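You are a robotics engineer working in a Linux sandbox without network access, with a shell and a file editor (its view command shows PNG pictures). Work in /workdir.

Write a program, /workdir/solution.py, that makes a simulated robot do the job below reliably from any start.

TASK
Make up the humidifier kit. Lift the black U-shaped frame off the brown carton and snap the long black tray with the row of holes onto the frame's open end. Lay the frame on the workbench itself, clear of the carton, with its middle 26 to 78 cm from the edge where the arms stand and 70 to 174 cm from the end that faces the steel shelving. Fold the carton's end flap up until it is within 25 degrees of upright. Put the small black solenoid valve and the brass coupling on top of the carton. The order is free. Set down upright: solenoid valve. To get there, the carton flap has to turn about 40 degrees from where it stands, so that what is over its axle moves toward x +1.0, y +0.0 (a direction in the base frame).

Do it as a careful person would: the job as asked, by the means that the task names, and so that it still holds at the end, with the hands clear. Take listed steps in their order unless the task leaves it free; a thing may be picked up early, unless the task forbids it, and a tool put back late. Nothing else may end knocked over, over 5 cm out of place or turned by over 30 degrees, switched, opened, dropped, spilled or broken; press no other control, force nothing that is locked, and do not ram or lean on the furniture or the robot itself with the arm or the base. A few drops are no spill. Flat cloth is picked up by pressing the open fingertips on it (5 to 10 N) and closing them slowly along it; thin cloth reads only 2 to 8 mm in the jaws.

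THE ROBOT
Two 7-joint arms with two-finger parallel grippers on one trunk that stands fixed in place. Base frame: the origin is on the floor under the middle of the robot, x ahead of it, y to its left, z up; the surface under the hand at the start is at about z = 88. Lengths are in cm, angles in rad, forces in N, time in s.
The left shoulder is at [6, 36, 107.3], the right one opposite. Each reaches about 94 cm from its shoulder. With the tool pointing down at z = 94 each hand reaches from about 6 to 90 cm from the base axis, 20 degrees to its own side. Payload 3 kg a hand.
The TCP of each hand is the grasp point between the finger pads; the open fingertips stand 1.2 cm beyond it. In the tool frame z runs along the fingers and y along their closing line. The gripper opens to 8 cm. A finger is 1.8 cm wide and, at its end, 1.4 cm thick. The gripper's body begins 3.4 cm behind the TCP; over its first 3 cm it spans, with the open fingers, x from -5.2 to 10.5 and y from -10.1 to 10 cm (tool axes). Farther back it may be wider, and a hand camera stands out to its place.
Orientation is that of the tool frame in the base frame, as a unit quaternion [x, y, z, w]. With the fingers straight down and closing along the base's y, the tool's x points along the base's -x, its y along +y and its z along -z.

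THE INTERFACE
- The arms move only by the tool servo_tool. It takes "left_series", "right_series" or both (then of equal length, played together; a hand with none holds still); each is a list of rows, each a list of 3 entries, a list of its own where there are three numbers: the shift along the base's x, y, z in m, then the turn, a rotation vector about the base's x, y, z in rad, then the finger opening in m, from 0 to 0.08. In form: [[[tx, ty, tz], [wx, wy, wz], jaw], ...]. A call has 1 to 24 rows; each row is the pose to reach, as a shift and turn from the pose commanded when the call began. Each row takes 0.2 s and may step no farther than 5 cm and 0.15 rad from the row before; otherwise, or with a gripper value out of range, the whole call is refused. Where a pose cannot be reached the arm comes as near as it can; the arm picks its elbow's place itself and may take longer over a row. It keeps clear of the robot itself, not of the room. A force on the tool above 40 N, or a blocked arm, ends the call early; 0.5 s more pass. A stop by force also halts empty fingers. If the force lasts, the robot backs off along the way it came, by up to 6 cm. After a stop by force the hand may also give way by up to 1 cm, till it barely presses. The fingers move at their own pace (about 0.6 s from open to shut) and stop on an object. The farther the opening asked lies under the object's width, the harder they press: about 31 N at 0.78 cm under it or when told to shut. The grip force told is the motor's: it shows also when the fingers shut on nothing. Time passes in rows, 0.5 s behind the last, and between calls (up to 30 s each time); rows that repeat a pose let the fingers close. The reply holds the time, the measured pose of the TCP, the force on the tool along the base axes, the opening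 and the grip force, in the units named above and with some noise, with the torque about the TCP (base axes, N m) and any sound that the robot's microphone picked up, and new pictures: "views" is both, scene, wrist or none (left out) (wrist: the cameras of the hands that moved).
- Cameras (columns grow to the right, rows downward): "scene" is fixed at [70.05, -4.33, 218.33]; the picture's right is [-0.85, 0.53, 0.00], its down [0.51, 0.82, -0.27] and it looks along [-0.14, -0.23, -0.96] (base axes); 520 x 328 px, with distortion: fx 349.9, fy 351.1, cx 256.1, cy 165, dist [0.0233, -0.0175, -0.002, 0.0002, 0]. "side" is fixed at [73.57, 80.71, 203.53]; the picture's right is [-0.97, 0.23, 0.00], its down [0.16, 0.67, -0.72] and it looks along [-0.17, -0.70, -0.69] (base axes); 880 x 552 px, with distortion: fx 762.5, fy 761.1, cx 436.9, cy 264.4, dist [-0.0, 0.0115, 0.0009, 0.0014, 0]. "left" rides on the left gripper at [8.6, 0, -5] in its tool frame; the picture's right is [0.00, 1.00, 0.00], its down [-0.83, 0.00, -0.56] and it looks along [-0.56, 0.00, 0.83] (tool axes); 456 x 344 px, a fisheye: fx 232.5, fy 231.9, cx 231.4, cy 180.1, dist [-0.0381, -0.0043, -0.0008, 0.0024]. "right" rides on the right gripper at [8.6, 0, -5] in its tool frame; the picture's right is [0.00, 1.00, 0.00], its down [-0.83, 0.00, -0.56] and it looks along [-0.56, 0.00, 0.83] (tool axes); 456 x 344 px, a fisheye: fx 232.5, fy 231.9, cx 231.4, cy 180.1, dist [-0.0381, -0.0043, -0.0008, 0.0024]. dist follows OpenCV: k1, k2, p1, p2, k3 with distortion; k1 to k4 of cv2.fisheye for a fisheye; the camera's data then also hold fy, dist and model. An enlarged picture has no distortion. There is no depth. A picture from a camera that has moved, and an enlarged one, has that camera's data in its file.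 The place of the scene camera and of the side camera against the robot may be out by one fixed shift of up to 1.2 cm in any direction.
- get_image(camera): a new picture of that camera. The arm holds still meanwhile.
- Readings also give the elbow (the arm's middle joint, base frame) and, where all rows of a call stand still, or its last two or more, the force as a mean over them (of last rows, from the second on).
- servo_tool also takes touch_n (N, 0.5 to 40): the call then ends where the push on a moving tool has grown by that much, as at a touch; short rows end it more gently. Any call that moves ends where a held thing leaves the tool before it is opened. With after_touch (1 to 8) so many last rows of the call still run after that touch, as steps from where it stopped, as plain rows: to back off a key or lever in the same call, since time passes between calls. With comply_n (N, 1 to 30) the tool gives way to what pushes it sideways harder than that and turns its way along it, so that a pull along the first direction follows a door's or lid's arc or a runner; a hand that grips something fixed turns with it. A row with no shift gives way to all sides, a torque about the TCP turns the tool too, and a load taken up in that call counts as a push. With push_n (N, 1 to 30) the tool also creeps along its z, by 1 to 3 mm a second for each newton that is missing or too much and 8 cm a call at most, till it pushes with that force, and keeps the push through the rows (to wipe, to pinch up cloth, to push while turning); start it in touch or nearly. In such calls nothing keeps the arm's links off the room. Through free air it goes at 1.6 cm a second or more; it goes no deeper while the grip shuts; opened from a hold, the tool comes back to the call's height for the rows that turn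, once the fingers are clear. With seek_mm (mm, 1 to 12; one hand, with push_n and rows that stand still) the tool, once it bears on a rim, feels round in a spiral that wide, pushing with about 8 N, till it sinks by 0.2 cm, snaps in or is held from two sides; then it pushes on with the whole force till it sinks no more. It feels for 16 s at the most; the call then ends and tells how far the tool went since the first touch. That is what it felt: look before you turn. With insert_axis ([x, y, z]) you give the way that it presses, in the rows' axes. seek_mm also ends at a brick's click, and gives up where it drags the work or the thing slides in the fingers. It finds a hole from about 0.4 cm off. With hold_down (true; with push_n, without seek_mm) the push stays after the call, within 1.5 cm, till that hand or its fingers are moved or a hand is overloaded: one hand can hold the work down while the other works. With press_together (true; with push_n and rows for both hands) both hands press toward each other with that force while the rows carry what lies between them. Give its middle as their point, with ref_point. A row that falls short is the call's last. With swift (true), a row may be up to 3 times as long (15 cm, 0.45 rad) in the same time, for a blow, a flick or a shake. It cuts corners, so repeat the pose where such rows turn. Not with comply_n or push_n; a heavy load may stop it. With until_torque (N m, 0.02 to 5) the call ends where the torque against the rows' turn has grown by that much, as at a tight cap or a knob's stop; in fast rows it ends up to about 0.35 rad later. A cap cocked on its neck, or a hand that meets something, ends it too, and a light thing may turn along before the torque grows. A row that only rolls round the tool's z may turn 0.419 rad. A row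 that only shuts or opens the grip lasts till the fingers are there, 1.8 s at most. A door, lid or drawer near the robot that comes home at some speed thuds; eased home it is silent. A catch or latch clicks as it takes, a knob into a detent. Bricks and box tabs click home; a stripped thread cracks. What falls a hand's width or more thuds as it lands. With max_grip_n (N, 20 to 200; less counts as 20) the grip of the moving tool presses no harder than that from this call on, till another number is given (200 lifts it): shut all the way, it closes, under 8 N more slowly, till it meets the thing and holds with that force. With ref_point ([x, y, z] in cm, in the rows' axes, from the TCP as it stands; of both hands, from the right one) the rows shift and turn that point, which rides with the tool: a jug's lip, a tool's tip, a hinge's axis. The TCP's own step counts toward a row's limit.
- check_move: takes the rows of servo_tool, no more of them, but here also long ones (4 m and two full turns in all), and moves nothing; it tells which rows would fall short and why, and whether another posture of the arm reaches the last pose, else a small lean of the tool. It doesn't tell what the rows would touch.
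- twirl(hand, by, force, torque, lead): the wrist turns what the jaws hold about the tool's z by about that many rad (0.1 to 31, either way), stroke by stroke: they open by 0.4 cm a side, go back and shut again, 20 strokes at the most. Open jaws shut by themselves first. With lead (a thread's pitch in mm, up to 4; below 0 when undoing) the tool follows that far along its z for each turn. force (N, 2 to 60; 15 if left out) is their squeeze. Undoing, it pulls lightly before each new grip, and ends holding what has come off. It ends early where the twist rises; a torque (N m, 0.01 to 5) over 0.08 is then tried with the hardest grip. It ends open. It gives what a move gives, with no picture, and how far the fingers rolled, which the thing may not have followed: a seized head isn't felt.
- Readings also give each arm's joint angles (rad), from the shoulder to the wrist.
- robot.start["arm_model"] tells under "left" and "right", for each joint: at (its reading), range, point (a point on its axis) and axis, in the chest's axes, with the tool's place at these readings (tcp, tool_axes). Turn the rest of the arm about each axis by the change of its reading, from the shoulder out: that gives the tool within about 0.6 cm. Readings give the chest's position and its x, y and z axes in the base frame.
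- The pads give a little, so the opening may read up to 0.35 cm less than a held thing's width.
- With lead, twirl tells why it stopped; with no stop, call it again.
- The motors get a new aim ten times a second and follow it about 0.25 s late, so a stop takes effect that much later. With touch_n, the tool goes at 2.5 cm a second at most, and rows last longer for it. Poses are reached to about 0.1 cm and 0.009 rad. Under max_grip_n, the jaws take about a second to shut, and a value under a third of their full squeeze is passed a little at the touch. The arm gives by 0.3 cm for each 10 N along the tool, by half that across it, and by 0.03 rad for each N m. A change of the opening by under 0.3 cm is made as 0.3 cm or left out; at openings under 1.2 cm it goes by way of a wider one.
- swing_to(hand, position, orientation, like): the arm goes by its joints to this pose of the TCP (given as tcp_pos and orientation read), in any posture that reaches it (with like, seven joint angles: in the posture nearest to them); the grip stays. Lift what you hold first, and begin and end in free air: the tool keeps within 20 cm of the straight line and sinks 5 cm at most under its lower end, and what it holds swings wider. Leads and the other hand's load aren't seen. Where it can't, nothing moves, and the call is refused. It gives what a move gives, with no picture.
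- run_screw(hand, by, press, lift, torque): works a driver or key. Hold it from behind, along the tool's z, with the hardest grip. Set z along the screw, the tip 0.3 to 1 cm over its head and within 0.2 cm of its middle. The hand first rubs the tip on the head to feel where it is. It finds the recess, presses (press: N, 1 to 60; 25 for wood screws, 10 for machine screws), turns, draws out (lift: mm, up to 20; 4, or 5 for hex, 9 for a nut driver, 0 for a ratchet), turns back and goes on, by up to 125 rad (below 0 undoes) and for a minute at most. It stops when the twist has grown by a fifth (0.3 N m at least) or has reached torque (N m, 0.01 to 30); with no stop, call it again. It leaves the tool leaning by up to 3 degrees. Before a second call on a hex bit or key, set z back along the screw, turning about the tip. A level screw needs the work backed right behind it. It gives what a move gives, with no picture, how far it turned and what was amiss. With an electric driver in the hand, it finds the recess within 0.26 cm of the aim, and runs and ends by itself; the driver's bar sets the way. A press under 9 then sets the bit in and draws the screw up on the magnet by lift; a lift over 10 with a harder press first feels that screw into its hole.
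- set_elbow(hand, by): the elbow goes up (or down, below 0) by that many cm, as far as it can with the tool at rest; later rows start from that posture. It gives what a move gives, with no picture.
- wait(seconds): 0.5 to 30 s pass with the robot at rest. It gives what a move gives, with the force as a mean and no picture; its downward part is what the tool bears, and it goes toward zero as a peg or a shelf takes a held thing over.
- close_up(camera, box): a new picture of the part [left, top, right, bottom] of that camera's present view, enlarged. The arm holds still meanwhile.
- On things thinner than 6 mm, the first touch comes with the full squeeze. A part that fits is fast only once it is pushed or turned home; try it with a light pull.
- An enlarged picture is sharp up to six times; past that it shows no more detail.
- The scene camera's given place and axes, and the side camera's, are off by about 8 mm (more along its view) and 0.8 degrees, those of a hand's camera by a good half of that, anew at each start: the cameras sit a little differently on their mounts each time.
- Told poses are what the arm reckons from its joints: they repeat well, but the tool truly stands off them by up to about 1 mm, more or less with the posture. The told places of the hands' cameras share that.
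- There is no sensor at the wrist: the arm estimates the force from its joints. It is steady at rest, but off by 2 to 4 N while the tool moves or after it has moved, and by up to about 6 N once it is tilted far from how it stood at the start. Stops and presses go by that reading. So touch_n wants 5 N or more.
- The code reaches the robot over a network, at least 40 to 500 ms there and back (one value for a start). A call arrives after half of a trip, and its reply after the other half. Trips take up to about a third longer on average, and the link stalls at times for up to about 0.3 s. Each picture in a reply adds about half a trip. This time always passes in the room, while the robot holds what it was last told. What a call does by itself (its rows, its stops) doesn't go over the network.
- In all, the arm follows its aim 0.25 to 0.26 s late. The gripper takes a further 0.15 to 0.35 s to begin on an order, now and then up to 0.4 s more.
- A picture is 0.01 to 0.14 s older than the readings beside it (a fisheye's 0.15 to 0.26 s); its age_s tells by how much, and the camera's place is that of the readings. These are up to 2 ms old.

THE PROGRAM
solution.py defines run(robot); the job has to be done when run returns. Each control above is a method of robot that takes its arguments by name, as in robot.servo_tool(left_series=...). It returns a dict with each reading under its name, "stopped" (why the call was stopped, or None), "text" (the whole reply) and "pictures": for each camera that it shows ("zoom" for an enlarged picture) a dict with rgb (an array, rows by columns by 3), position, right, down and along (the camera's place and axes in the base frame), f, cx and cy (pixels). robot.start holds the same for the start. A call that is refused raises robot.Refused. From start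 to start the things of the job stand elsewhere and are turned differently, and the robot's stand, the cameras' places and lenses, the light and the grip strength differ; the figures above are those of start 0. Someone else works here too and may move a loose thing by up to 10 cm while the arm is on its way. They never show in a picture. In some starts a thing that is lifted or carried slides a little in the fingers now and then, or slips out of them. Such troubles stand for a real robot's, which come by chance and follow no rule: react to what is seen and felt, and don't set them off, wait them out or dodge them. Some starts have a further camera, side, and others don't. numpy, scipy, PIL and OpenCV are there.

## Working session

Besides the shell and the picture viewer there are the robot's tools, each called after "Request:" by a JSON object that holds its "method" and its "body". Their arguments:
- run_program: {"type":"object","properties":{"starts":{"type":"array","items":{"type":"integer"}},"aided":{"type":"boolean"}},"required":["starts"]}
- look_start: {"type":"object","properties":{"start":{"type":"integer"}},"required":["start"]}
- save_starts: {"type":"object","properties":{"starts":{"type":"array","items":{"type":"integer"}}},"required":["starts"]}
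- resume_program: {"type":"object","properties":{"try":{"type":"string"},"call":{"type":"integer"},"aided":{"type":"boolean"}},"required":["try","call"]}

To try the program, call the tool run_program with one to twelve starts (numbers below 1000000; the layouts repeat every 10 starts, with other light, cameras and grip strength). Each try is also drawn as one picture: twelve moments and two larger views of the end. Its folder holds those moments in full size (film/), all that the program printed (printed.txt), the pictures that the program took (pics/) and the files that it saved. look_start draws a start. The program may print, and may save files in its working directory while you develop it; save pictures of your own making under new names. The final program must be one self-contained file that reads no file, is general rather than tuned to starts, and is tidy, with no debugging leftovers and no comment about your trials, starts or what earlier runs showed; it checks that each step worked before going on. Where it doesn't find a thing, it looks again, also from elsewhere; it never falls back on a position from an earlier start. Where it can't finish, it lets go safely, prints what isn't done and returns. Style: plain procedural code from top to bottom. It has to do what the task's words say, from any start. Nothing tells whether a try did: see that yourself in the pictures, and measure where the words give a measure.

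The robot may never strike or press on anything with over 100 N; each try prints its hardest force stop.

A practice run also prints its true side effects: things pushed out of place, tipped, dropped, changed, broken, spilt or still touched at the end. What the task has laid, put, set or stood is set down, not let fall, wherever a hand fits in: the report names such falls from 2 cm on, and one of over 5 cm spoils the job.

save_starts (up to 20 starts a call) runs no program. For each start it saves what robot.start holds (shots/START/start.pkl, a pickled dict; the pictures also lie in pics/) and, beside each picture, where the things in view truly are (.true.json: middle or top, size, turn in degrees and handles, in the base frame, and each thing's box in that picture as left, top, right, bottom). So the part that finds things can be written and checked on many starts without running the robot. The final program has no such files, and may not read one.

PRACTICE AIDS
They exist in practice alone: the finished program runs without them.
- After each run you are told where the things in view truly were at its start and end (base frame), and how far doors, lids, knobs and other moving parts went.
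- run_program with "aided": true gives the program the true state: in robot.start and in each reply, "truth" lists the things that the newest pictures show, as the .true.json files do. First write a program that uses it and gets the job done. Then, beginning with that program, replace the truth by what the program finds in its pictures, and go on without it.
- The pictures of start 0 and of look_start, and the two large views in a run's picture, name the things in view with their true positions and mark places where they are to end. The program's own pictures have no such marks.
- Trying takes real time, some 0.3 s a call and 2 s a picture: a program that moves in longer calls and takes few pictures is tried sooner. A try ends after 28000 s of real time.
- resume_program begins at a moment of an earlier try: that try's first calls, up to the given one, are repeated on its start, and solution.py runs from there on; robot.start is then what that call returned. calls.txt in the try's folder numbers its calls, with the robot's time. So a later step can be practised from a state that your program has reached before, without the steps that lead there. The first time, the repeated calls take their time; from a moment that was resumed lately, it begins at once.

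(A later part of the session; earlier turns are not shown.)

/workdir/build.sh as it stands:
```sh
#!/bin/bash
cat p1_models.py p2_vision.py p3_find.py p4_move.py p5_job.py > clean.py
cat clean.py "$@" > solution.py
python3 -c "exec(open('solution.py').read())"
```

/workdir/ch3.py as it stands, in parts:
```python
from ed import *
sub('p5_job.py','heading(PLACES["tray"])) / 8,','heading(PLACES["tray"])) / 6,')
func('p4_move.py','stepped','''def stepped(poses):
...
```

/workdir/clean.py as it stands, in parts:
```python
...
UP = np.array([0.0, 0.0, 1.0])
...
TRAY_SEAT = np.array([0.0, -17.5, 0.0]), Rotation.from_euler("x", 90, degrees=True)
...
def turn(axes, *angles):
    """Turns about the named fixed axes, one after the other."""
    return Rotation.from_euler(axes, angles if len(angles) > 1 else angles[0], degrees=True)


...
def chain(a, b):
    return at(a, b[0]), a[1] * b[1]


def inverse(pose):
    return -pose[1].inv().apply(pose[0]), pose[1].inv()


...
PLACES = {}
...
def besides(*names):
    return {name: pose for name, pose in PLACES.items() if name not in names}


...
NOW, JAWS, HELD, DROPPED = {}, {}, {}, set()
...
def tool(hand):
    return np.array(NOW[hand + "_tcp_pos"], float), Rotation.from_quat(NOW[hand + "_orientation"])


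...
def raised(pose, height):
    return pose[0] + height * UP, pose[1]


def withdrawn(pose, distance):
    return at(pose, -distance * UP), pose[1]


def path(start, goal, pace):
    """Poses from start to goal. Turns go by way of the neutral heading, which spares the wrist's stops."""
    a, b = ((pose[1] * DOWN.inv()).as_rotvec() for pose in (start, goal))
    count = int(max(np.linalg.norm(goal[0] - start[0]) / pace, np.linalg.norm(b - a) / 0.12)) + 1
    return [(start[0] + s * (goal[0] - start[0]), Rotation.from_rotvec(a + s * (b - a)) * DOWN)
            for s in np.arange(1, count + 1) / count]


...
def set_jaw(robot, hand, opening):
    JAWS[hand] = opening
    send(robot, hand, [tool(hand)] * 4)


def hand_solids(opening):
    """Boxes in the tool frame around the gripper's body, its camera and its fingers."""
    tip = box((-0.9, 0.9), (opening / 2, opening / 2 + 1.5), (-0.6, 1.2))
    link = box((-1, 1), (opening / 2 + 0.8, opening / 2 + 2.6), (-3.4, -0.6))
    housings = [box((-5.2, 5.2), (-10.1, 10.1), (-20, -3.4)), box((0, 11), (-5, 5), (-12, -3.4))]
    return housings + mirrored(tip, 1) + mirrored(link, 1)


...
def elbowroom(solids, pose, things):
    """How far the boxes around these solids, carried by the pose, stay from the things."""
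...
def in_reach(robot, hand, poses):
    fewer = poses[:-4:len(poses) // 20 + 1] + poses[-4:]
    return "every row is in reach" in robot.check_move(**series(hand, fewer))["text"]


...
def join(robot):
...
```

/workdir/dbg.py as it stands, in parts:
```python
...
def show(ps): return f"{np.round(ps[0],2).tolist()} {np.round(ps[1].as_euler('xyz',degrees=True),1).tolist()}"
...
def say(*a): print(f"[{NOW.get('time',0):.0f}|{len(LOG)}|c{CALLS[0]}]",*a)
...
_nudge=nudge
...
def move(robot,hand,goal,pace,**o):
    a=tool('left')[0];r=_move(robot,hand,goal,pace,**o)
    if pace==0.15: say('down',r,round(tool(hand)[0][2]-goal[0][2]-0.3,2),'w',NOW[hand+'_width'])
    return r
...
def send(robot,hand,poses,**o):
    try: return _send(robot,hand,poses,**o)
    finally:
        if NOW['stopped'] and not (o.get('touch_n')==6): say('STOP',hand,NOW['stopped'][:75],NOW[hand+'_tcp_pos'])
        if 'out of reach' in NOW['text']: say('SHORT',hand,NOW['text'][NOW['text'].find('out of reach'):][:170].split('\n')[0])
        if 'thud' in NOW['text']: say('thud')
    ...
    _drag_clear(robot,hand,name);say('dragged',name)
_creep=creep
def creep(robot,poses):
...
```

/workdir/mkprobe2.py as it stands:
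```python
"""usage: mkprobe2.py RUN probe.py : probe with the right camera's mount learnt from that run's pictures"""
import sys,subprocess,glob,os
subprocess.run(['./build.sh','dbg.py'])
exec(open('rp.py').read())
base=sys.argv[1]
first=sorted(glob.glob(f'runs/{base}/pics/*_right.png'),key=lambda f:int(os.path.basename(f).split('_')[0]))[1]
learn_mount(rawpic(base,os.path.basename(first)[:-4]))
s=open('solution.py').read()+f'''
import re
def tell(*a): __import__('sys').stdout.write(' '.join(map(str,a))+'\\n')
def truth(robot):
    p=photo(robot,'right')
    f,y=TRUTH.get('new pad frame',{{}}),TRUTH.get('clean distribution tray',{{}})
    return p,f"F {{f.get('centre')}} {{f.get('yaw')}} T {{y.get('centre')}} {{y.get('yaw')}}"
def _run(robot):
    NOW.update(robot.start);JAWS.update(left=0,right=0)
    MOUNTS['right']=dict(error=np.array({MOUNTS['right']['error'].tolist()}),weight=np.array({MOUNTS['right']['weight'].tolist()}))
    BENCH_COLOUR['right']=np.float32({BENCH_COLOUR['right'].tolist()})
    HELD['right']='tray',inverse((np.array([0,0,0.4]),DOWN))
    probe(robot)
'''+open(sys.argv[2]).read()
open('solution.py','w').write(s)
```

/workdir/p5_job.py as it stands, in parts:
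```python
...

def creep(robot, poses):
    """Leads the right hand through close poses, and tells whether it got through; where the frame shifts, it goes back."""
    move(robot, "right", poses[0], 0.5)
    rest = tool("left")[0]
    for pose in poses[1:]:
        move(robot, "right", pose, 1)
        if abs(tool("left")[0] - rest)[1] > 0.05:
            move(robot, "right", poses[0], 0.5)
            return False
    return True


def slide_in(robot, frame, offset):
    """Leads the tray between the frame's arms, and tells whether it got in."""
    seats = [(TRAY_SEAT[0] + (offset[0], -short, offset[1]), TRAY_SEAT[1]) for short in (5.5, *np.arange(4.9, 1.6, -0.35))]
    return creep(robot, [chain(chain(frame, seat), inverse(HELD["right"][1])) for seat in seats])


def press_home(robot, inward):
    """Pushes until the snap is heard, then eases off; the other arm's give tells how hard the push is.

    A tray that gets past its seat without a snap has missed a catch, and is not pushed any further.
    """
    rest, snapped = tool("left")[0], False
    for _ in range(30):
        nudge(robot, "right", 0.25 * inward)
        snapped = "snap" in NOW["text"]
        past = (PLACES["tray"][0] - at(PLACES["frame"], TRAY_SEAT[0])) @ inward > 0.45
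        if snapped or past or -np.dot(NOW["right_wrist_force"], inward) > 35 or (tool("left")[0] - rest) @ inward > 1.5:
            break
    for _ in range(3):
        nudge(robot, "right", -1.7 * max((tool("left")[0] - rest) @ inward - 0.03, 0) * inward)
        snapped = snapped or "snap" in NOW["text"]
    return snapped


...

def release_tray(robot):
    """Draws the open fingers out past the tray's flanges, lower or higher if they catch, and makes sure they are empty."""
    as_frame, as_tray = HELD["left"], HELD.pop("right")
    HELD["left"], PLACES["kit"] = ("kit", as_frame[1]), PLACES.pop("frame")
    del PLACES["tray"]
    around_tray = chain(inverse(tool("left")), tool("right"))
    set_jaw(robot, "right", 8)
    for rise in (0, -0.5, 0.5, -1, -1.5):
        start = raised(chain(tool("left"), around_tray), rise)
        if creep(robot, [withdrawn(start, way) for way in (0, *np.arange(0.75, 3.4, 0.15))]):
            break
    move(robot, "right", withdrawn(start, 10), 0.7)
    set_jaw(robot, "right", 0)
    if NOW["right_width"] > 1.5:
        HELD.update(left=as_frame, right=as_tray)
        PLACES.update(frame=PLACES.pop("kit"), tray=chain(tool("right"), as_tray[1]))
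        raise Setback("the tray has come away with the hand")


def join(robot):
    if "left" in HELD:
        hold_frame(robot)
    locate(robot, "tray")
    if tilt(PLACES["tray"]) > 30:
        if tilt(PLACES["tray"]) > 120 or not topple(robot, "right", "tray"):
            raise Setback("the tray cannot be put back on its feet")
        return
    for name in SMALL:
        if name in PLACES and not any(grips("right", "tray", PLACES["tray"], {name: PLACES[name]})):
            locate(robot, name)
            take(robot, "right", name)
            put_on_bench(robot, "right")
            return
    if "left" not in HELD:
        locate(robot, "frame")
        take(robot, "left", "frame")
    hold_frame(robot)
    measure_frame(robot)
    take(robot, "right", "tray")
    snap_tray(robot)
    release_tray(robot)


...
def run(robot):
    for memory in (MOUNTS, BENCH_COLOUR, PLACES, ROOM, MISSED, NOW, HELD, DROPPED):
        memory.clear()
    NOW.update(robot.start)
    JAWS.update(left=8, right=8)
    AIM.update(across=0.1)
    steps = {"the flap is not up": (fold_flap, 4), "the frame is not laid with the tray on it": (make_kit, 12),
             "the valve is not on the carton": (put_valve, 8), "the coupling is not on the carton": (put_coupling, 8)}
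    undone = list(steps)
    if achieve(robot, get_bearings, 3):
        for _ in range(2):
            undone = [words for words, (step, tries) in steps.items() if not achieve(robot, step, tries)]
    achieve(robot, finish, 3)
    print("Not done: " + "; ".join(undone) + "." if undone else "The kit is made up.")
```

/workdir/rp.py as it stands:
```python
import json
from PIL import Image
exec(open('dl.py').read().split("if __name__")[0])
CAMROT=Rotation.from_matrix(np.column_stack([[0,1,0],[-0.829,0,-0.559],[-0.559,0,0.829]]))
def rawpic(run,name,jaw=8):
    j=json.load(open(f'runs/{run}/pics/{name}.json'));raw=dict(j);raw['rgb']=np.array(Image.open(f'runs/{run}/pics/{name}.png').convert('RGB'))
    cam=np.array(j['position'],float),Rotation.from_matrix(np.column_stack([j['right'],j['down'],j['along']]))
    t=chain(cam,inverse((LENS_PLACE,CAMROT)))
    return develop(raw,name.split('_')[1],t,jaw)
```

Request:
{"method": "resume_program", "body": {"try": "080_start108", "call": 247, "aided": true}}

```text
start 108: the program ran to its end; ended at 350 s after 22 calls; force stops 0; side effects: pad frame is still touched; picture: runs/082_start108/film.png
truly, at the start (base frame, cm): new pad frame middle [48.0, -4.8, 95.8], turned 180.0 degrees; grey workbench top [77.0, -35.0, 88.0], turned -90.0 degrees; carton flap middle [26.1, -2.0, 89.7], turned to 45.0 degrees (shut 0.0, open 170.0); brass coupling middle [30.4, -63.9, 89.4], turned 52.0 degrees; water panel carton middle [45.1, -2.0, 90.5], turned 0.0 degrees; solenoid valve middle [60.8, -58.8, 90.9], turned -179.0 degrees; clean distribution tray middle [50.0, -35.0, 90.5], turned 0.0 degrees; tuck tongue middle [25.1, -2.0, 91.9], turned to -0.0 degrees (shut 0.0, open 95.0)
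truly, at the end (base frame, cm): new pad frame middle [48.2, 9.2, 105.0], turned 180.0 degrees; grey workbench top [77.0, -35.0, 88.0], turned -90.0 degrees; brass coupling middle [30.4, -63.9, 89.4], turned 52.0 degrees; water panel carton middle [45.5, -2.0, 90.5], turned 0.0 degrees; solenoid valve middle [60.8, -58.8, 90.9], turned -179.0 degrees; clean distribution tray middle [48.1, -8.3, 104.6], turned 0.0 degrees; tuck tongue middle [27.4, -2.0, 92.7], turned to 0.3 degrees (shut 0.0, open 95.0); ink pad middle [60.4, 48.5, 88.6], turned -90.0 degrees; ink pad lid middle [67.8, 48.5, 88.2], turned to 180.0 degrees (shut 0.0, open 180.0); rubber stamp middle [64.0, 60.0, 91.9], turned -86.0 degrees; sponge middle [82.0, 50.0, 89.6]
truly, parts that move: carton flap turns from 0 (shut) to 170 (open) degrees: 45 at the start, 45 to 45 on the way, 45 at the end; tuck tongue turns from 0 (shut) to 95 (open) degrees: -0 at the start, -0 to 0.3 on the way, 0.3 at the end; ink pad lid turns from 0 (shut) to 180 (open) degrees: 180 at the start, 180 to 180 on the way, 180 at the end
pressed R [ 47.96  -8.64 104.68] L [ 48.45  26.4  107.64] [ 0.69 -0.34 -0.34] F [-0.8  0.9 -1.1] [ 3.4 -1.  -2.3] 4.5
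open R [ 47.91  -8.61 104.76] L [ 48.46  26.38 107.6 ] [ 1.03 -0.34 -0.11] F [-0.3 -1.3 -2.5] [1.8 2.2 0. ] 8.0
0 0 R [ 48.12  -8.65 104.45] L [ 48.47  26.46 107.62] [ 0.57 -0.34 -0.23] F [-0.7 -0.5 -1.6] [ 1.4  1.2 -1.5] 8.0
0 0.75 R [ 48.18  -9.34 104.44] L [ 48.44  26.41 107.61] [ 0.57 -0.34 -0.11] F [-0.7 -1.  -1.6] [3.6 2.4 0.3] 8.0
0 0.9 R [ 48.07  -9.57 104.29] L [ 48.46  26.39 107.58] [ 0.69 -0.34 -0.11] F [-0.6 -1.  -1.7] [ 3.   3.3 -2.1] 8.0
0 1.05 R [ 48.1   -9.67 104.48] L [ 48.46  26.39 107.57] [ 0.69 -0.34 -0.11] F [-1.  -1.2 -1.5] [ 2.1  1.5 -1.7] 8.0
0 1.2 R [ 48.1   -9.89 104.44] L [ 48.44  26.39 107.58] [ 0.69 -0.34 -0.11] F [-0.6 -1.7 -2.1] [ 2.8  3.2 -0.5] 8.0
0 1.35 R [ 48.09  -9.97 104.34] L [ 48.46  26.39 107.57] [ 0.69 -0.34 -0.11] F [-0.5 -1.7 -2.4] [ 2.6  2.4 -0.1] 8.0
0 1.5 R [ 48.15 -10.07 104.37] L [ 48.47  26.39 107.58] [ 0.57 -0.34 -0.11] F [-0.3 -1.7 -2.6] [ 4.   2.1 -1.8] 8.0
0 1.65 R [ 48.04 -10.31 104.39] L [ 48.47  26.39 107.57] [ 0.57 -0.34 -0.11] F [-0.3 -1.4 -2.7] [ 2.3  2.6 -2.4] 8.0
0 1.8 R [ 48.13 -10.44 104.37] L [ 48.46  26.39 107.58] [ 0.69 -0.34 -0.11] F [-0.5 -1.5 -2.7] [ 3.1  2.9 -2. ] 8.0
-0.5 0 R [ 48.08  -8.64 104.09] L [ 48.45  26.39 107.58] [ 0.69 -0.34 -0.11] F [-0.6 -1.5 -2.5] [ 2.1  2.  -0.2] 8.0
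-0.5 0.75 R [ 48.15  -9.42 104.09] L [ 48.45  26.4  107.58] [ 0.57 -0.34 -0.11] F [-0.5 -1.4 -2.7] [ 3.6  2.8 -0.5] 8.0
-0.5 0.9 R [ 48.13  -9.52 104.11] L [ 48.47  26.39 107.57] [ 0.57 -0.34 -0.11] F [-0.2 -1.2 -3. ] [ 2.9  3.  -1.7] 8.0
-0.5 1.05 R [ 48.06  -9.73 104.12] L [ 48.46  26.38 107.58] [ 0.69 -0.34 -0.11] F [-0.2 -1.3 -2.8] [ 1.6  2.1 -1.3] 8.0
-0.5 1.2 R [ 48.14  -9.85 104.1 ] L [ 48.47  26.39 107.57] [ 0.69 -0.34 -0.11] F [ 0.  -1.1 -2.7] [ 2.6  3.3 -1.8] 8.0
-0.5 1.35 R [ 48.11  -9.97 104.12] L [ 48.46  26.39 107.58] [ 0.69 -0.34 -0.11] F [-0.6 -1.4 -3.1] [ 3.4  2.7 -1.8] 8.0
-0.5 1.5 R [ 48.04 -10.07 104.  ] L [ 48.45  26.34 107.57] [ 0.8  -0.34 -0.23] F [-0.7 -3.2 -2.9] [ 2.5  4.3 -0.3] 8.0
-0.5 1.65 R [ 48.08 -10.18 104.17] L [ 48.45  26.24 107.62] [ 0.57 -0.46 -0.11] F [-0.5 -6.  -2.9] [ 2.6  7.8 -0.7] 8.0
-0.5 1.8 R [ 48.06 -10.29 104.08] L [ 48.45  26.14 107.63] [ 0.69 -0.46 -0.11] F [-1.2 -9.4 -3. ] [ 3.5 11.8 -0.9] 8.0
F [48.2, 9.2, 105.0] 180.0 T [48.1, -8.3, 104.6] 0.0
```

```bash
cd /workdir && sed -n 146,205p runs/080_start101/calls.txt | awk '{printf "%s:%.1f%s ", $1,$2-p,($4=="servo_tool"?"":"c"); p=$2}'; echo; cat > e46.py <<'EOF'
def probe(robot):
    HELD.clear();inward=tool('right')[1].apply(UP);rest=tool('left')[0];o=[]
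    tell(truth(robot)[1],np.round(tool('right')[0],2),np.round(rest,2))
    for k in range(22):
        _nudge(robot,'right',0.25*inward);s='snap' in NOW['text']
        o.append(f"{-NOW['right_wrist_force'][1]:.0f}/{NOW['left_tcp_pos'][1]-NOW['right_tcp_pos'][1]:.2f}/{NOW['right_torque'][2]:.1f}"+('S' if s else ''))
        if k==11: o.append('<'+truth(robot)[1]+'>')
        if s or -NOW['right_wrist_force'][1]>33: break
    tell(' '.join(o));tell(truth(robot)[1])
EOF
python3 mkprobe2.py 080_start108 e46.py
```

```text
146:227.0 147:0.2c 148:4.0 149:0.2c 150:1.8 151:0.9 152:0.8 153:1.0 154:1.2 155:0.9 156:0.8 157:0.9 158:0.8 159:0.9 160:0.8 161:0.9 162:0.8 163:1.9 164:1.0 165:0.9 166:0.8 167:0.9 168:0.8 169:1.5 170:0.8 171:0.8 172:0.9 173:0.9 174:0.8 175:0.9 176:0.9 177:0.8 178:0.9 179:0.8 180:0.9 181:1.0 182:1.1 183:1.0 184:1.1 185:1.0 186:1.1 187:1.0 188:1.1 189:1.0 190:1.1 191:1.0 192:1.1 193:1.0 194:1.1 195:1.0 196:1.1 197:1.0 198:1.1 199:3.5 200:1.9c 201:5.4 202:1.1 203:0.1c 204:5.8 205:1.9 
```

Request:
{"method": "resume_program", "body": {"try": "080_start108", "call": 160, "aided": true}}

```text
start 108: the program ran to its end; ended at 249 s after 24 calls; force stops 0; side effects: water tray tipped; pad frame is still touched; water tray is still touched; picture: runs/083_start108/film.png
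truly, at the start (base frame, cm): new pad frame middle [48.0, -4.8, 95.8], turned 180.0 degrees; grey workbench top [77.0, -35.0, 88.0], turned -90.0 degrees; carton flap middle [26.1, -2.0, 89.7], turned to 45.0 degrees (shut 0.0, open 170.0); brass coupling middle [30.4, -63.9, 89.4], turned 52.0 degrees; water panel carton middle [45.1, -2.0, 90.5], turned 0.0 degrees; solenoid valve middle [60.8, -58.8, 90.9], turned -179.0 degrees; clean distribution tray middle [50.0, -35.0, 90.5], turned 0.0 degrees; tuck tongue middle [25.1, -2.0, 91.9], turned to -0.0 degrees (shut 0.0, open 95.0)
truly, at the end (base frame, cm): new pad frame middle [48.5, 0.3, 105.7], turned -180.0 degrees; grey workbench top [77.0, -35.0, 88.0], turned -90.0 degrees; carton flap middle [27.4, -2.0, 90.3], turned to 18.5 degrees (shut 0.0, open 170.0); brass coupling middle [30.4, -63.9, 89.4], turned 52.0 degrees; water panel carton middle [45.5, -2.0, 90.5], turned 0.0 degrees; solenoid valve middle [60.8, -58.8, 90.9], turned -179.0 degrees; clean distribution tray middle [48.7, -16.7, 106.0], turned -2.0 degrees; tuck tongue middle [27.4, -2.0, 92.7], turned to 0.3 degrees (shut 0.0, open 95.0); ink pad middle [60.4, 48.5, 88.6], turned -90.0 degrees; ink pad lid middle [67.8, 48.5, 88.2], turned to 180.0 degrees (shut 0.0, open 180.0)
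truly, parts that move: carton flap turns from 0 (shut) to 170 (open) degrees: 45 at the start, 18.4 to 45 on the way, 18.5 at the end; tuck tongue turns from 0 (shut) to 95 (open) degrees: -0 at the start, -0 to 0.3 on the way, 0.3 at the end; ink pad lid turns from 0 (shut) to 180 (open) degrees: 180 at the start, 180 to 180 on the way, 180 at the end; spray bottle trigger turns from 0 (shut) to 20 (open) degrees: -0 at the start, -0 to -0 on the way, -0 at the end; power switch turns from 0 (shut) to 70 (open) degrees: 0 at the start, 0 to 0 on the way, 0 at the end; humidity dial turns from 0 (shut) to 270 (open) degrees: 0 at the start, 0 to 0 on the way, 0 at the end
F [48.3, -1.0, 105.8] -180.0 T [48.5, -20.2, 106.1] 0.0 [ 48.44 -20.62 106.14] [ 48.38  16.23 107.71]
-1/36.59/0.2 -2/36.36/0.2 -2/36.09/0.3 -1/35.83/0.3 -1/35.57/0.4 -3/35.38/0.4 -0/35.28/0.3 8/35.27/0.1 6/35.29/0.6 15/35.29/0.1 15/35.21/0.3 17/35.21/0.5 <F [48.4, -0.4, 105.7] -180.0 T [48.6, -18.0, 106.1] 0.0> 10/34.54/0.2 14/34.57/0.2 17/34.56/0.2 19/34.56/0.3 23/34.57/0.3 26/34.54/0.4 29/34.55/0.3 32/34.55/0.3 34/34.54/0.2
F [48.5, 0.3, 105.7] -180.0 T [48.7, -16.7, 106.0] -2.0
```

```bash
cd /workdir && cat > e47.py <<'EOF'
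def probe(robot):
    HELD.clear()
    p,t=truth(robot);y=TRUTH.get('clean distribution tray',{})
    tell(t,y,show(tool('right')),NOW['right_width'],NOW['right_grasp_force'])
EOF
python3 mkprobe2.py 080_start108 e47.py; grep -h "air\|hover tray" runs/053_*/log.txt | cut -c1-170 | head -24
```

```text
[161|19|c96] air [0.77] delta [0.19, -0.03, -0.04] [0.1, -0.0, -0.4]  err[-0.08, -0.09, -0.04] y179.0 t90
[170|20|c102] hover tray 0.61 [0.05, 0.05, 0.0]  err[0.04, -0.04, -0.0] y0.0 t0
[153|19|c96] air [0.82] delta [0.22, 0.06, -0.58] [0.6, 0.4, 0.0]  err[0.0, 0.1, -0.02] y180.0 t91
[161|20|c102] hover tray 0.6 [0.04, -0.02, 0.0]  err[0.04, 0.01, -0.01] y0.0 t0
[170|19|c96] air [0.77] delta [-0.05, -0.03, -0.39] [-0.0, 0.3, -0.2]  err[-0.0, -0.05, 0.02] y-180.0 t90
[179|20|c102] hover tray 0.55 [0.04, 0.02, 0.0]  err[0.02, -0.03, 0.0] y0.0 t0
[163|19|c96] air [0.78] delta [0.5, 0.02, 0.12] [-0.3, 0.2, -0.4]  err[0.09, 0.02, -0.0] y180.0 t90
[171|20|c102] hover tray 0.52 [0.02, 0.03, 0.0]  err[0.05, 0.06, -0.0] y0.0 t0
[154|19|c96] air [0.81] delta [0.48, -0.06, -0.18] [0.3, 0.1, -0.3]  err[-0.1, -0.02, 0.02] y179.0 t90
[162|20|c102] hover tray 0.61 [0.04, 0.01, 0.0]  err[0.02, -0.02, -0.0] y0.0 t0
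[168|19|c96] air [0.79] delta [-0.13, -0.04, 0.08] [-0.0, 0.5, -0.4]  err[-0.08, -0.04, 0.03] y180.0 t90
[176|20|c102] hover tray 0.62 [0.05, 0.0, 0.0]  err[-0.03, -0.05, -0.01] y0.0 t0
[178|19|c96] air [0.77] delta [0.08, -0.11, 0.14] [-0.3, 0.0, -0.5]  err[-0.0, -0.01, 0.0] y180.0 t90
[187|20|c102] hover tray 0.54 [-0.02, 0.03, 0.0]  err[0.03, -0.03, -0.01] y0.0 t0
[169|19|c95] air [0.77] delta [0.27, 0.03, 0.12] [-0.2, -0.3, -0.2]  err[0.05, -0.0, 0.05] y180.0 t90
[177|20|c101] hover tray 0.61 [0.0, -0.04, 0.0]  err[0.12, -0.04, -0.01] y0.0 t0
[160|19|c96] air [0.78] delta [-0.17, 0.11, 0.19] [0.5, 0.2, -0.2]  err[-0.15, 0.02, 0.08] y180.0 t90
[168|20|c102] hover tray 0.65 [0.04, -0.03, 0.0]  err[0.06, -0.05, 0.01] y0.0 t0
[158|19|c95] air [0.78] delta [0.1, -0.01, 0.04] [0.2, 0.1, -0.5]  err[-0.09, -0.07, 0.04] y179.0 t90
[166|20|c101] hover tray 0.63 [0.03, 0.04, 0.0]  err[0.03, 0.01, -0.01] y0.0 t0
```

Request:
{"method": "resume_program", "body": {"try": "080_start108", "call": 283, "aided": true}}

```text
start 108: the program ran to its end; ended at 367 s after 1 calls; force stops 0; side effects: water tray tipped; pad frame is still touched; water tray is still touched; picture: runs/084_start108/film.png
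truly, at the start (base frame, cm): new pad frame middle [48.0, -4.8, 95.8], turned 180.0 degrees; grey workbench top [77.0, -35.0, 88.0], turned -90.0 degrees; carton flap middle [26.1, -2.0, 89.7], turned to 45.0 degrees (shut 0.0, open 170.0); brass coupling middle [30.4, -63.9, 89.4], turned 52.0 degrees; water panel carton middle [45.1, -2.0, 90.5], turned 0.0 degrees; solenoid valve middle [60.8, -58.8, 90.9], turned -179.0 degrees; clean distribution tray middle [50.0, -35.0, 90.5], turned 0.0 degrees; tuck tongue middle [25.1, -2.0, 91.9], turned to -0.0 degrees (shut 0.0, open 95.0)
truly, at the end (base frame, cm): new pad frame middle [48.1, 9.3, 104.9], turned 179.0 degrees; grey workbench top [77.0, -35.0, 88.0], turned -90.0 degrees; brass coupling middle [30.4, -63.9, 89.4], turned 52.0 degrees; water panel carton middle [45.5, -2.0, 90.5], turned 0.0 degrees; solenoid valve middle [60.8, -58.8, 90.9], turned -179.0 degrees; clean distribution tray middle [48.2, -17.7, 101.6], turned -2.0 degrees; tuck tongue middle [27.4, -2.0, 92.7], turned to 0.3 degrees (shut 0.0, open 95.0); ink pad middle [60.4, 48.5, 88.6], turned -90.0 degrees; ink pad lid middle [67.8, 48.5, 88.2], turned to 180.0 degrees (shut 0.0, open 180.0); rubber stamp middle [64.0, 60.0, 91.9], turned -86.0 degrees; sponge middle [82.0, 50.0, 89.6]
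truly, parts that move: carton flap turns from 0 (shut) to 170 (open) degrees: 45 at the start, 45 to 45 on the way, 45 at the end; tuck tongue turns from 0 (shut) to 95 (open) degrees: -0 at the start, -0 to 0.3 on the way, 0.3 at the end; ink pad lid turns from 0 (shut) to 180 (open) degrees: 180 at the start, 180 to 180 on the way, 180 at the end
F [48.1, 9.3, 104.9] 179.0 T [48.2, -17.7, 101.6] -2.0 {'name': 'clean distribution tray', 'centre': [48.2, -17.7, 101.6], 'size': [26.4, 7.1, 5.0], 'yaw': -2.0, 'tilt': 157, 'foot_top_z': [97.8, 105.4]} [48.01, -18.64, 102.94] [88.7, 0.5, 179.8] 3.65 43.3
```

```bash
cd /workdir && cp p5_job.py p5_v80.py && cat ed.py && python3 - <<'EOF'
s=open('p5_job.py').read()
a=s.index('def release_tray(robot):');b=s.index('def join(robot):')
s=s[:a]+'''def release_tray(robot):
    """Slides the open fingers off over an end of the tray; drawn straight back, they would catch its flanges."""
    HELD["left"], PLACES["kit"] = ("kit", HELD["left"][1]), PLACES.pop("frame")
    del HELD["right"], PLACES["tray"]
    start, ways = raised(tool("right"), -0.3), []
    for along in (15, -15):
        past = start[0] + PLACES["kit"][1].apply([along, 0, 0]), start[1]
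        way = [start] + path(start, past, 0.8) + path(past, withdrawn(past, 7), 1)
        room = min(elbowroom(hand_solids(8), pose, besides("kit")) for pose in way)
        ways.append((in_reach(robot, "right", way), min(room, 1), way))
    set_jaw(robot, "right", 8)
    play(robot, "right", max(ways, key=itemgetter(0, 1))[2])


'''+s[b:]
a=s.index('def creep(robot, poses):');b=s.index('def press_home(')
s=s[:a]+'''def slide_in(robot, frame, offset):
    """Leads the tray between the frame's arms, and tells whether it got in; where the frame shifts, it goes back."""
    seats = [(TRAY_SEAT[0] + (offset[0], -short, offset[1]), TRAY_SEAT[1]) for short in (5.5, *np.arange(4.9, 1.6, -0.35))]
    outside, *poses = [chain(chain(frame, seat), inverse(HELD["right"][1])) for seat in seats]
    move(robot, "right", outside, 0.5)
    rest = tool("left")[0]
    for pose in poses:
        move(robot, "right", pose, 1)
        if (tool("left")[0] - rest)[1] > 0.05:
            move(robot, "right", outside, 0.5)
            return False
    return True


'''+s[b:]
s=s.replace('AIM.update(across=0.1)','AIM.update(across=0.05)')
open('p5_job.py','w').write(s)
d=open('dbg.py').read()
d=d[:d.index('_creep=creep')]+'''_release_tray=release_tray
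def release_tray(robot):
    a=tool('left')[0];b=tool('right')[0];_release_tray(robot)
    say('released',np.round(tool('left')[0]-a,2).tolist(),'hand',np.round(tool('right')[0]-b,1).tolist())
'''
open('dbg.py','w').write(d)
EOF
cat > e48.py <<'EOF'
def probe(robot):
    fr=chain(chain(tool('right'),HELD['right'][1]),inverse(TRAY_SEAT))
    if fr[1].apply(UP)[2]<0: fr=chain(chain(chain(tool('right'),HELD['right'][1]),(np.zeros(3),turn('z',180))),inverse(TRAY_SEAT))
    PLACES['frame']=fr;PLACES['tray']=chain(fr,TRAY_SEAT);HELD['left']='frame',chain(inverse(tool('left')),fr)
    tell(show(fr),truth(robot)[1])
    global play
    o=[]
    def play(robot,hand,poses):
        for i in range(0,len(poses),3):
            send(robot,hand,poses[i:i+3]);o.append(f"{np.round(tool('right')[0],1).tolist()}{np.round(tool('left')[0]-L,2).tolist()}")
    L=tool('left')[0]
    release_tray(robot);tell(' '.join(o));tell(truth(robot)[1])
EOF
python3 mkprobe2.py 080_start108 e48.py; head -3 runs/06[1-9]_start81/calls.txt | cut -c1-100 | head -40
```

```text
import re
def sub(f,a,b,n=1):
    s=open(f).read(); assert s.count(a)>=1,(f,a); open(f,'w').write(s.replace(a,b,n))
def func(f,name,new):
    s=open(f).read(); m=re.search(r'^def '+name+r'\(.*?(?=\n\n\n|\n\Z)',s,flags=re.S|re.M); assert m,name
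    open(f,'w').write(s[:m.start()]+new.strip('\n')+s[m.end():])
==> runs/061_start81/calls.txt <==
1 1.4 s servo_tool
2 1.4 s check_move
3 5.2 s servo_tool

==> runs/062_start81/calls.txt <==
1 1.4 s servo_tool
2 1.4 s check_move
3 5.2 s servo_tool

==> runs/063_start81/calls.txt <==
1 1.4 s servo_tool
2 1.4 s check_move
3 5.2 s servo_tool

==> runs/064_start81/calls.txt <==
1 1.4 s servo_tool
2 1.4 s check_move
3 5.2 s servo_tool

==> runs/065_start81/calls.txt <==
1 1.4 s servo_tool
2 1.4 s check_move
3 5.2 s servo_tool

==> runs/066_start81/calls.txt <==
1 1.4 s servo_tool
2 1.4 s check_move
3 5.2 s servo_tool

==> runs/067_start81/calls.txt <==
1 1.4 s servo_tool
2 1.5 s check_move
3 5.2 s servo_tool

==> runs/068_start81/calls.txt <==
1 1.4 s servo_tool
2 1.5 s check_move
3 5.2 s servo_tool
```

Request:
{"method": "resume_program", "body": {"try": "080_start108", "call": 247, "aided": true}}

```text
start 108: the program ran to its end; ended at 346 s after 15 calls; force stops 0; side effects: pad frame is still touched; picture: runs/085_start108/film.png
truly, at the start (base frame, cm): new pad frame middle [48.0, -4.8, 95.8], turned 180.0 degrees; grey workbench top [77.0, -35.0, 88.0], turned -90.0 degrees; carton flap middle [26.1, -2.0, 89.7], turned to 45.0 degrees (shut 0.0, open 170.0); brass coupling middle [30.4, -63.9, 89.4], turned 52.0 degrees; water panel carton middle [45.1, -2.0, 90.5], turned 0.0 degrees; solenoid valve middle [60.8, -58.8, 90.9], turned -179.0 degrees; clean distribution tray middle [50.0, -35.0, 90.5], turned 0.0 degrees; tuck tongue middle [25.1, -2.0, 91.9], turned to -0.0 degrees (shut 0.0, open 95.0)
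truly, at the end (base frame, cm): new pad frame middle [48.2, 9.3, 105.0], turned 180.0 degrees; grey workbench top [77.0, -35.0, 88.0], turned -90.0 degrees; brass coupling middle [30.4, -63.9, 89.4], turned 52.0 degrees; water panel carton middle [45.5, -2.0, 90.5], turned 0.0 degrees; solenoid valve middle [60.8, -58.8, 90.9], turned -179.0 degrees; clean distribution tray middle [48.1, -8.3, 104.6], turned 0.0 degrees; ink pad middle [60.4, 48.5, 88.6], turned -90.0 degrees; ink pad lid middle [67.8, 48.5, 88.2], turned to 180.0 degrees (shut 0.0, open 180.0); tuck tongue middle [27.4, -2.0, 92.7], turned to 0.3 degrees (shut 0.0, open 95.0); rubber stamp middle [64.0, 60.0, 91.9], turned -86.0 degrees; sponge middle [82.0, 50.0, 89.6]
truly, parts that move: carton flap turns from 0 (shut) to 170 (open) degrees: 45 at the start, 45 to 45 on the way, 45 at the end; tuck tongue turns from 0 (shut) to 95 (open) degrees: -0 at the start, -0 to 0.3 on the way, 0.3 at the end; ink pad lid turns from 0 (shut) to 180 (open) degrees: 180 at the start, 180 to 180 on the way, 180 at the end
[48.11, 9.26, 105.04] [1.1, -0.6, -0.5] F [48.1, 9.2, 105.1] 179.0 T [47.9, -8.3, 104.7] -1.0
[49.6, -8.6, 104.4][0.01, -0.02, -0.04] [52.0, -8.7, 104.4][0.02, 0.01, -0.05] [54.2, -8.7, 104.4][0.01, 0.02, -0.05] [56.7, -8.7, 104.5][0.01, 0.02, -0.04] [59.0, -8.8, 104.4][0.01, 0.02, -0.05] [61.4, -8.7, 104.6][0.01, 0.02, -0.04] [63.0, -9.6, 104.4][0.02, 0.03, -0.05] [63.0, -12.2, 104.5][0.01, 0.02, -0.04] [62.9, -14.9, 104.4][0.01, 0.02, -0.04] [63.0, -15.8, 104.4][0.01, 0.03, -0.04]
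F [48.2, 9.3, 105.0] 180.0 T [48.1, -8.3, 104.6] -1.0
```

```bash
cd /workdir && sed -n 140,200p runs/060_start81/calls.txt | awk '{printf "%s:%.1f%s ", $1,$2-p,($4=="servo_tool"?"":"c"); p=$2}'; echo; for r in 061 062 063 064 065 066; do head -c 400 runs/${r}_start81/printed.txt; echo; done; python3 mkprobe2.py 060_start81 e48.py
```

```text
140:205.1c 141:1.4 142:1.0 143:1.1 144:3.0 145:2.2 146:1.5 147:0.1c 148:4.0 149:0.0c 150:1.2 151:0.8 152:0.7 153:0.8 154:0.8 155:0.8 156:0.7 157:0.8 158:0.8 159:0.7 160:0.8 161:1.0 162:0.9 163:1.0 164:1.0 165:1.0 166:0.9 167:1.0 168:1.0 169:0.9 170:1.0 171:1.0 172:0.9 173:1.0 174:1.0 175:0.9 176:1.0 177:1.0 178:1.8 179:0.7 180:2.8 181:1.4 182:0.0c 183:4.0 184:0.5c 185:4.8 186:0.0c 187:5.0 188:1.7 189:1.4 190:1.8 191:0.1c 192:0.0c 193:0.1c 194:3.0 195:0.0c 196:1.0 197:0.1c 198:0.1c 199:0.1c 200:3.1 
0.25 [-1.  0.  2.] [0.3 0.1 0. ] [-0.23 36.49  1.98] 4.5 None
0.25 [2. 1. 1.] [0.3 0.1 0. ] [-0.23 36.27  2.04] 4.5 None
0.25 [ 0. -2.  0.] [0.3 0.1 0. ] [-0.2  36.05  2.06] 4.5 None
0.25 [-1. -1.  2.] [0.4 0.1 0. ] [-0.22 35.74  2.06] 4.5 None
0.25 [-1. -0.  1.] [0.3 0.1 0. ] [-0.22 35.52  2.  ] 4.5 None
0.25 [-1. -0.  2.] [0.3 0.1 0. ] [-0.22 35.3   2.04] 4.5 None
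0.25 [-0. -3.  2.] [0.4 0.1 0. 
0.25 [-1.  0.  2.] [0.3 0.1 0. ] [-0.22 36.5   1.99] 4.5 None
0.25 [2. 1. 1.] [0.4 0.1 0. ] [-0.21 36.27  2.03] 4.5 None
0.25 [ 0. -0.  1.] [0.4 0.1 0. ] [-0.21 36.02  1.96] 4.5 None
0.25 [-1. -2.  2.] [0.4 0.1 0. ] [-0.21 35.76  2.02] 4.5 None
0.25 [-0. -0.  2.] [0.3 0.1 0. ] [-0.2  35.55  2.02] 4.5 None
0.25 [-1. -0.  2.] [ 0.4  0.1 -0. ] [-0.24 35.28  2.04] 4.5 None
0.25 [-0. -2.  2.] [ 0.5  0.
before F [48.3, -0.9, 105.6] [102.6, 108.5] T [48.2, -20.1, 105.7] [102.1, 109.2] 90 R [48.25, -20.46, 105.75] [90.3, -0.1, 179.8] L [48.06, 16.31, 107.72] [-179.5, 0.2, -179.9] 3.02 45.6 [-0.2, -1.3, 1.6] 0.34 []
True
pressed F [48.3, -0.9, 105.6] [102.6, 108.5] T [48.2, -18.4, 105.7] [102.1, 109.2] 90 R [48.25, -18.74, 105.73] [90.2, -0.1, 179.3] L [48.03, 16.35, 107.7] [-179.7, 0.1, 179.9] 3.02
True
open F [48.4, -0.9, 105.5] T [48.3, -18.4, 105.5] 90 R [ 48.28 -18.65 105.71] L [ 48.06  16.33 107.66]
0.3 0.75:1,0,0.5 0.90:0,0,0.5 1.05:1,0,0.5 1.20:0,0,0.6 1.35:0,0,0.5 1.50:0,0,0.5 1.65:0,0,0.5 1.80:1,1,0.5 1.95:0,1,0.5 2.10:0,0,0.5 2.20:0,0,0.5 2.50:1,0,0.5 2.80:1,1,0.6 3.10:0,1,0.6 3.40:1,0,0.6 3.70:0,0,0.5
  end F [48.4, -0.9, 105.5] T [48.3, -18.4, 105.5] 90 R [ 48.38 -22.48 105.91] L
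True
in F [48.4, -0.9, 105.5] T [48.3, -18.4, 105.5] 90 R [ 48.31 -18.75 105.61] L [ 48.06  16.33 107.66] []
[-0.005, -0.012, -0.086, 2.525, 1.503, 1.616, -0.942]
out F [48.4, -0.9, 105.5] T [48.4, -18.4, 105.5] 90 R [ 48.3  -22.76 105.64] L [ 48.06  16.33 107.66] []
[-0.058, 0.0, -0.14, 2.508, 1.417, 1.679, -0.946]
in F [48.4, -0.9, 105.5] T [48.4, -18.4, 105.5] 90 R [ 48.35 -18.75 105.6 ] L [ 48
False
in F [48.4, -0.9, 105.5] T [48.3, -18.4, 105.5] 90 R [ 48.36 -18.73 105.52] L [ 48.06  16.35 107.67] []
[-0.005, -0.003, -0.086, 2.52, 1.499, 1.623, -0.953]
out F [48.4, -0.9, 105.5] T [48.3, -18.4, 105.5] 90 R [ 48.39 -22.71 105.53] L [ 48.06  16.35 107.67] []
[-0.059, 0.012, -0.138, 2.499, 1.415, 1.686, -0.956]
in F [48.4, -0.9, 105.5] T [48.3, -18.4, 105.5] 90 R [ 48.34 -18.75 105.56] L [
```

Request:
{"method": "resume_program", "body": {"try": "060_start81", "call": 177, "aided": true}}

```text
start 81: the program ran to its end; ended at 259 s after 14 calls; force stops 0; side effects: pad frame is still touched; picture: runs/086_start81/film.png
truly, at the start (base frame, cm): new pad frame middle [48.0, -4.8, 95.8], turned 180.0 degrees; grey workbench top [77.0, -35.0, 88.0], turned -90.0 degrees; carton flap middle [26.1, -2.0, 89.7], turned to 45.0 degrees (shut 0.0, open 170.0); brass coupling middle [68.6, -58.8, 89.4], turned -162.0 degrees; water panel carton middle [45.1, -2.0, 90.5], turned 0.0 degrees; solenoid valve middle [74.4, -32.7, 90.9], turned -81.0 degrees; tuck tongue middle [25.1, -2.0, 91.9], turned to -0.0 degrees (shut 0.0, open 95.0); clean distribution tray middle [50.0, -35.0, 90.5], turned 0.0 degrees
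truly, at the end (base frame, cm): new pad frame middle [48.9, -0.8, 104.8], turned 180.0 degrees; grey workbench top [77.0, -35.0, 88.0], turned -90.0 degrees; carton flap middle [27.1, -2.0, 90.3], turned to 18.5 degrees (shut 0.0, open 170.0); brass coupling middle [68.6, -58.8, 89.4], turned -162.0 degrees; water panel carton middle [45.3, -2.0, 90.5], turned 0.0 degrees; solenoid valve middle [74.4, -32.7, 90.9], turned -81.0 degrees; clean distribution tray middle [48.8, -18.3, 104.2], turned 0.0 degrees; tuck tongue middle [27.2, -2.0, 92.7], turned to 0.1 degrees (shut 0.0, open 95.0); ink pad middle [60.4, 48.5, 88.6], turned -90.0 degrees; ink pad lid middle [67.8, 48.5, 88.2], turned to 180.0 degrees (shut 0.0, open 180.0)
truly, parts that move: carton flap turns from 0 (shut) to 170 (open) degrees: 45 at the start, 18.5 to 45 on the way, 18.5 at the end; tuck tongue turns from 0 (shut) to 95 (open) degrees: -0 at the start, -0 to 0.1 on the way, 0.1 at the end; ink pad lid turns from 0 (shut) to 180 (open) degrees: 180 at the start, 180 to 180 on the way, 180 at the end; parcel scale tare button slides from 0 (shut) to 2 (open) mm: -0 at the start, -0 to -0 on the way, -0 at the end; power switch turns from 0 (shut) to 70 (open) degrees: 0 at the start, 0 to 0 on the way, 0 at the end; humidity dial turns from 0 (shut) to 270 (open) degrees: 0 at the start, 0 to 0 on the way, 0 at the end
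[48.46, -0.83, 105.67] [-0.2, -0.0, -0.6] F [48.3, -0.8, 105.6] 180.0 T [48.2, -18.4, 105.6] 0.0
[49.8, -18.7, 105.4][0.0, -0.03, -0.04] [52.3, -18.8, 105.4][0.01, -0.01, -0.05] [54.6, -18.9, 105.4][0.01, -0.02, -0.05] [56.9, -18.8, 105.5][0.02, -0.01, -0.05] [59.3, -18.8, 105.4][0.02, -0.02, -0.05] [61.6, -18.9, 105.4][0.01, -0.01, -0.05] [63.3, -19.8, 105.4][0.02, 0.01, -0.05] [63.2, -22.9, 105.4][0.02, -0.02, -0.05] [63.2, -26.0, 105.5][0.02, -0.02, -0.05]
F [48.9, -0.8, 104.8] 180.0 T [48.8, -18.3, 104.2] 0.0
```

```bash
cd /workdir && sed -i 's/start, ways = raised(tool("right"), -0.3), \[\]/start, ways = raised(tool("right"), -0.6), []/' p5_job.py && python3 - <<'EOF'
s=open('p5_job.py').read()
s=s.replace('''    """Slides the open fingers off over an end of the tray; drawn straight back, they would catch its flanges."""
''','''    """Slides the open fingers off over an end of the tray, a little lower to allow for its sag.

    Drawn straight back, they would catch its flanges and pull it off again.
    """
''')
open('p5_job.py','w').write(s)
EOF
./build.sh dbg.py && grep -n "creep" solution.py
```

```text
(no output)
```

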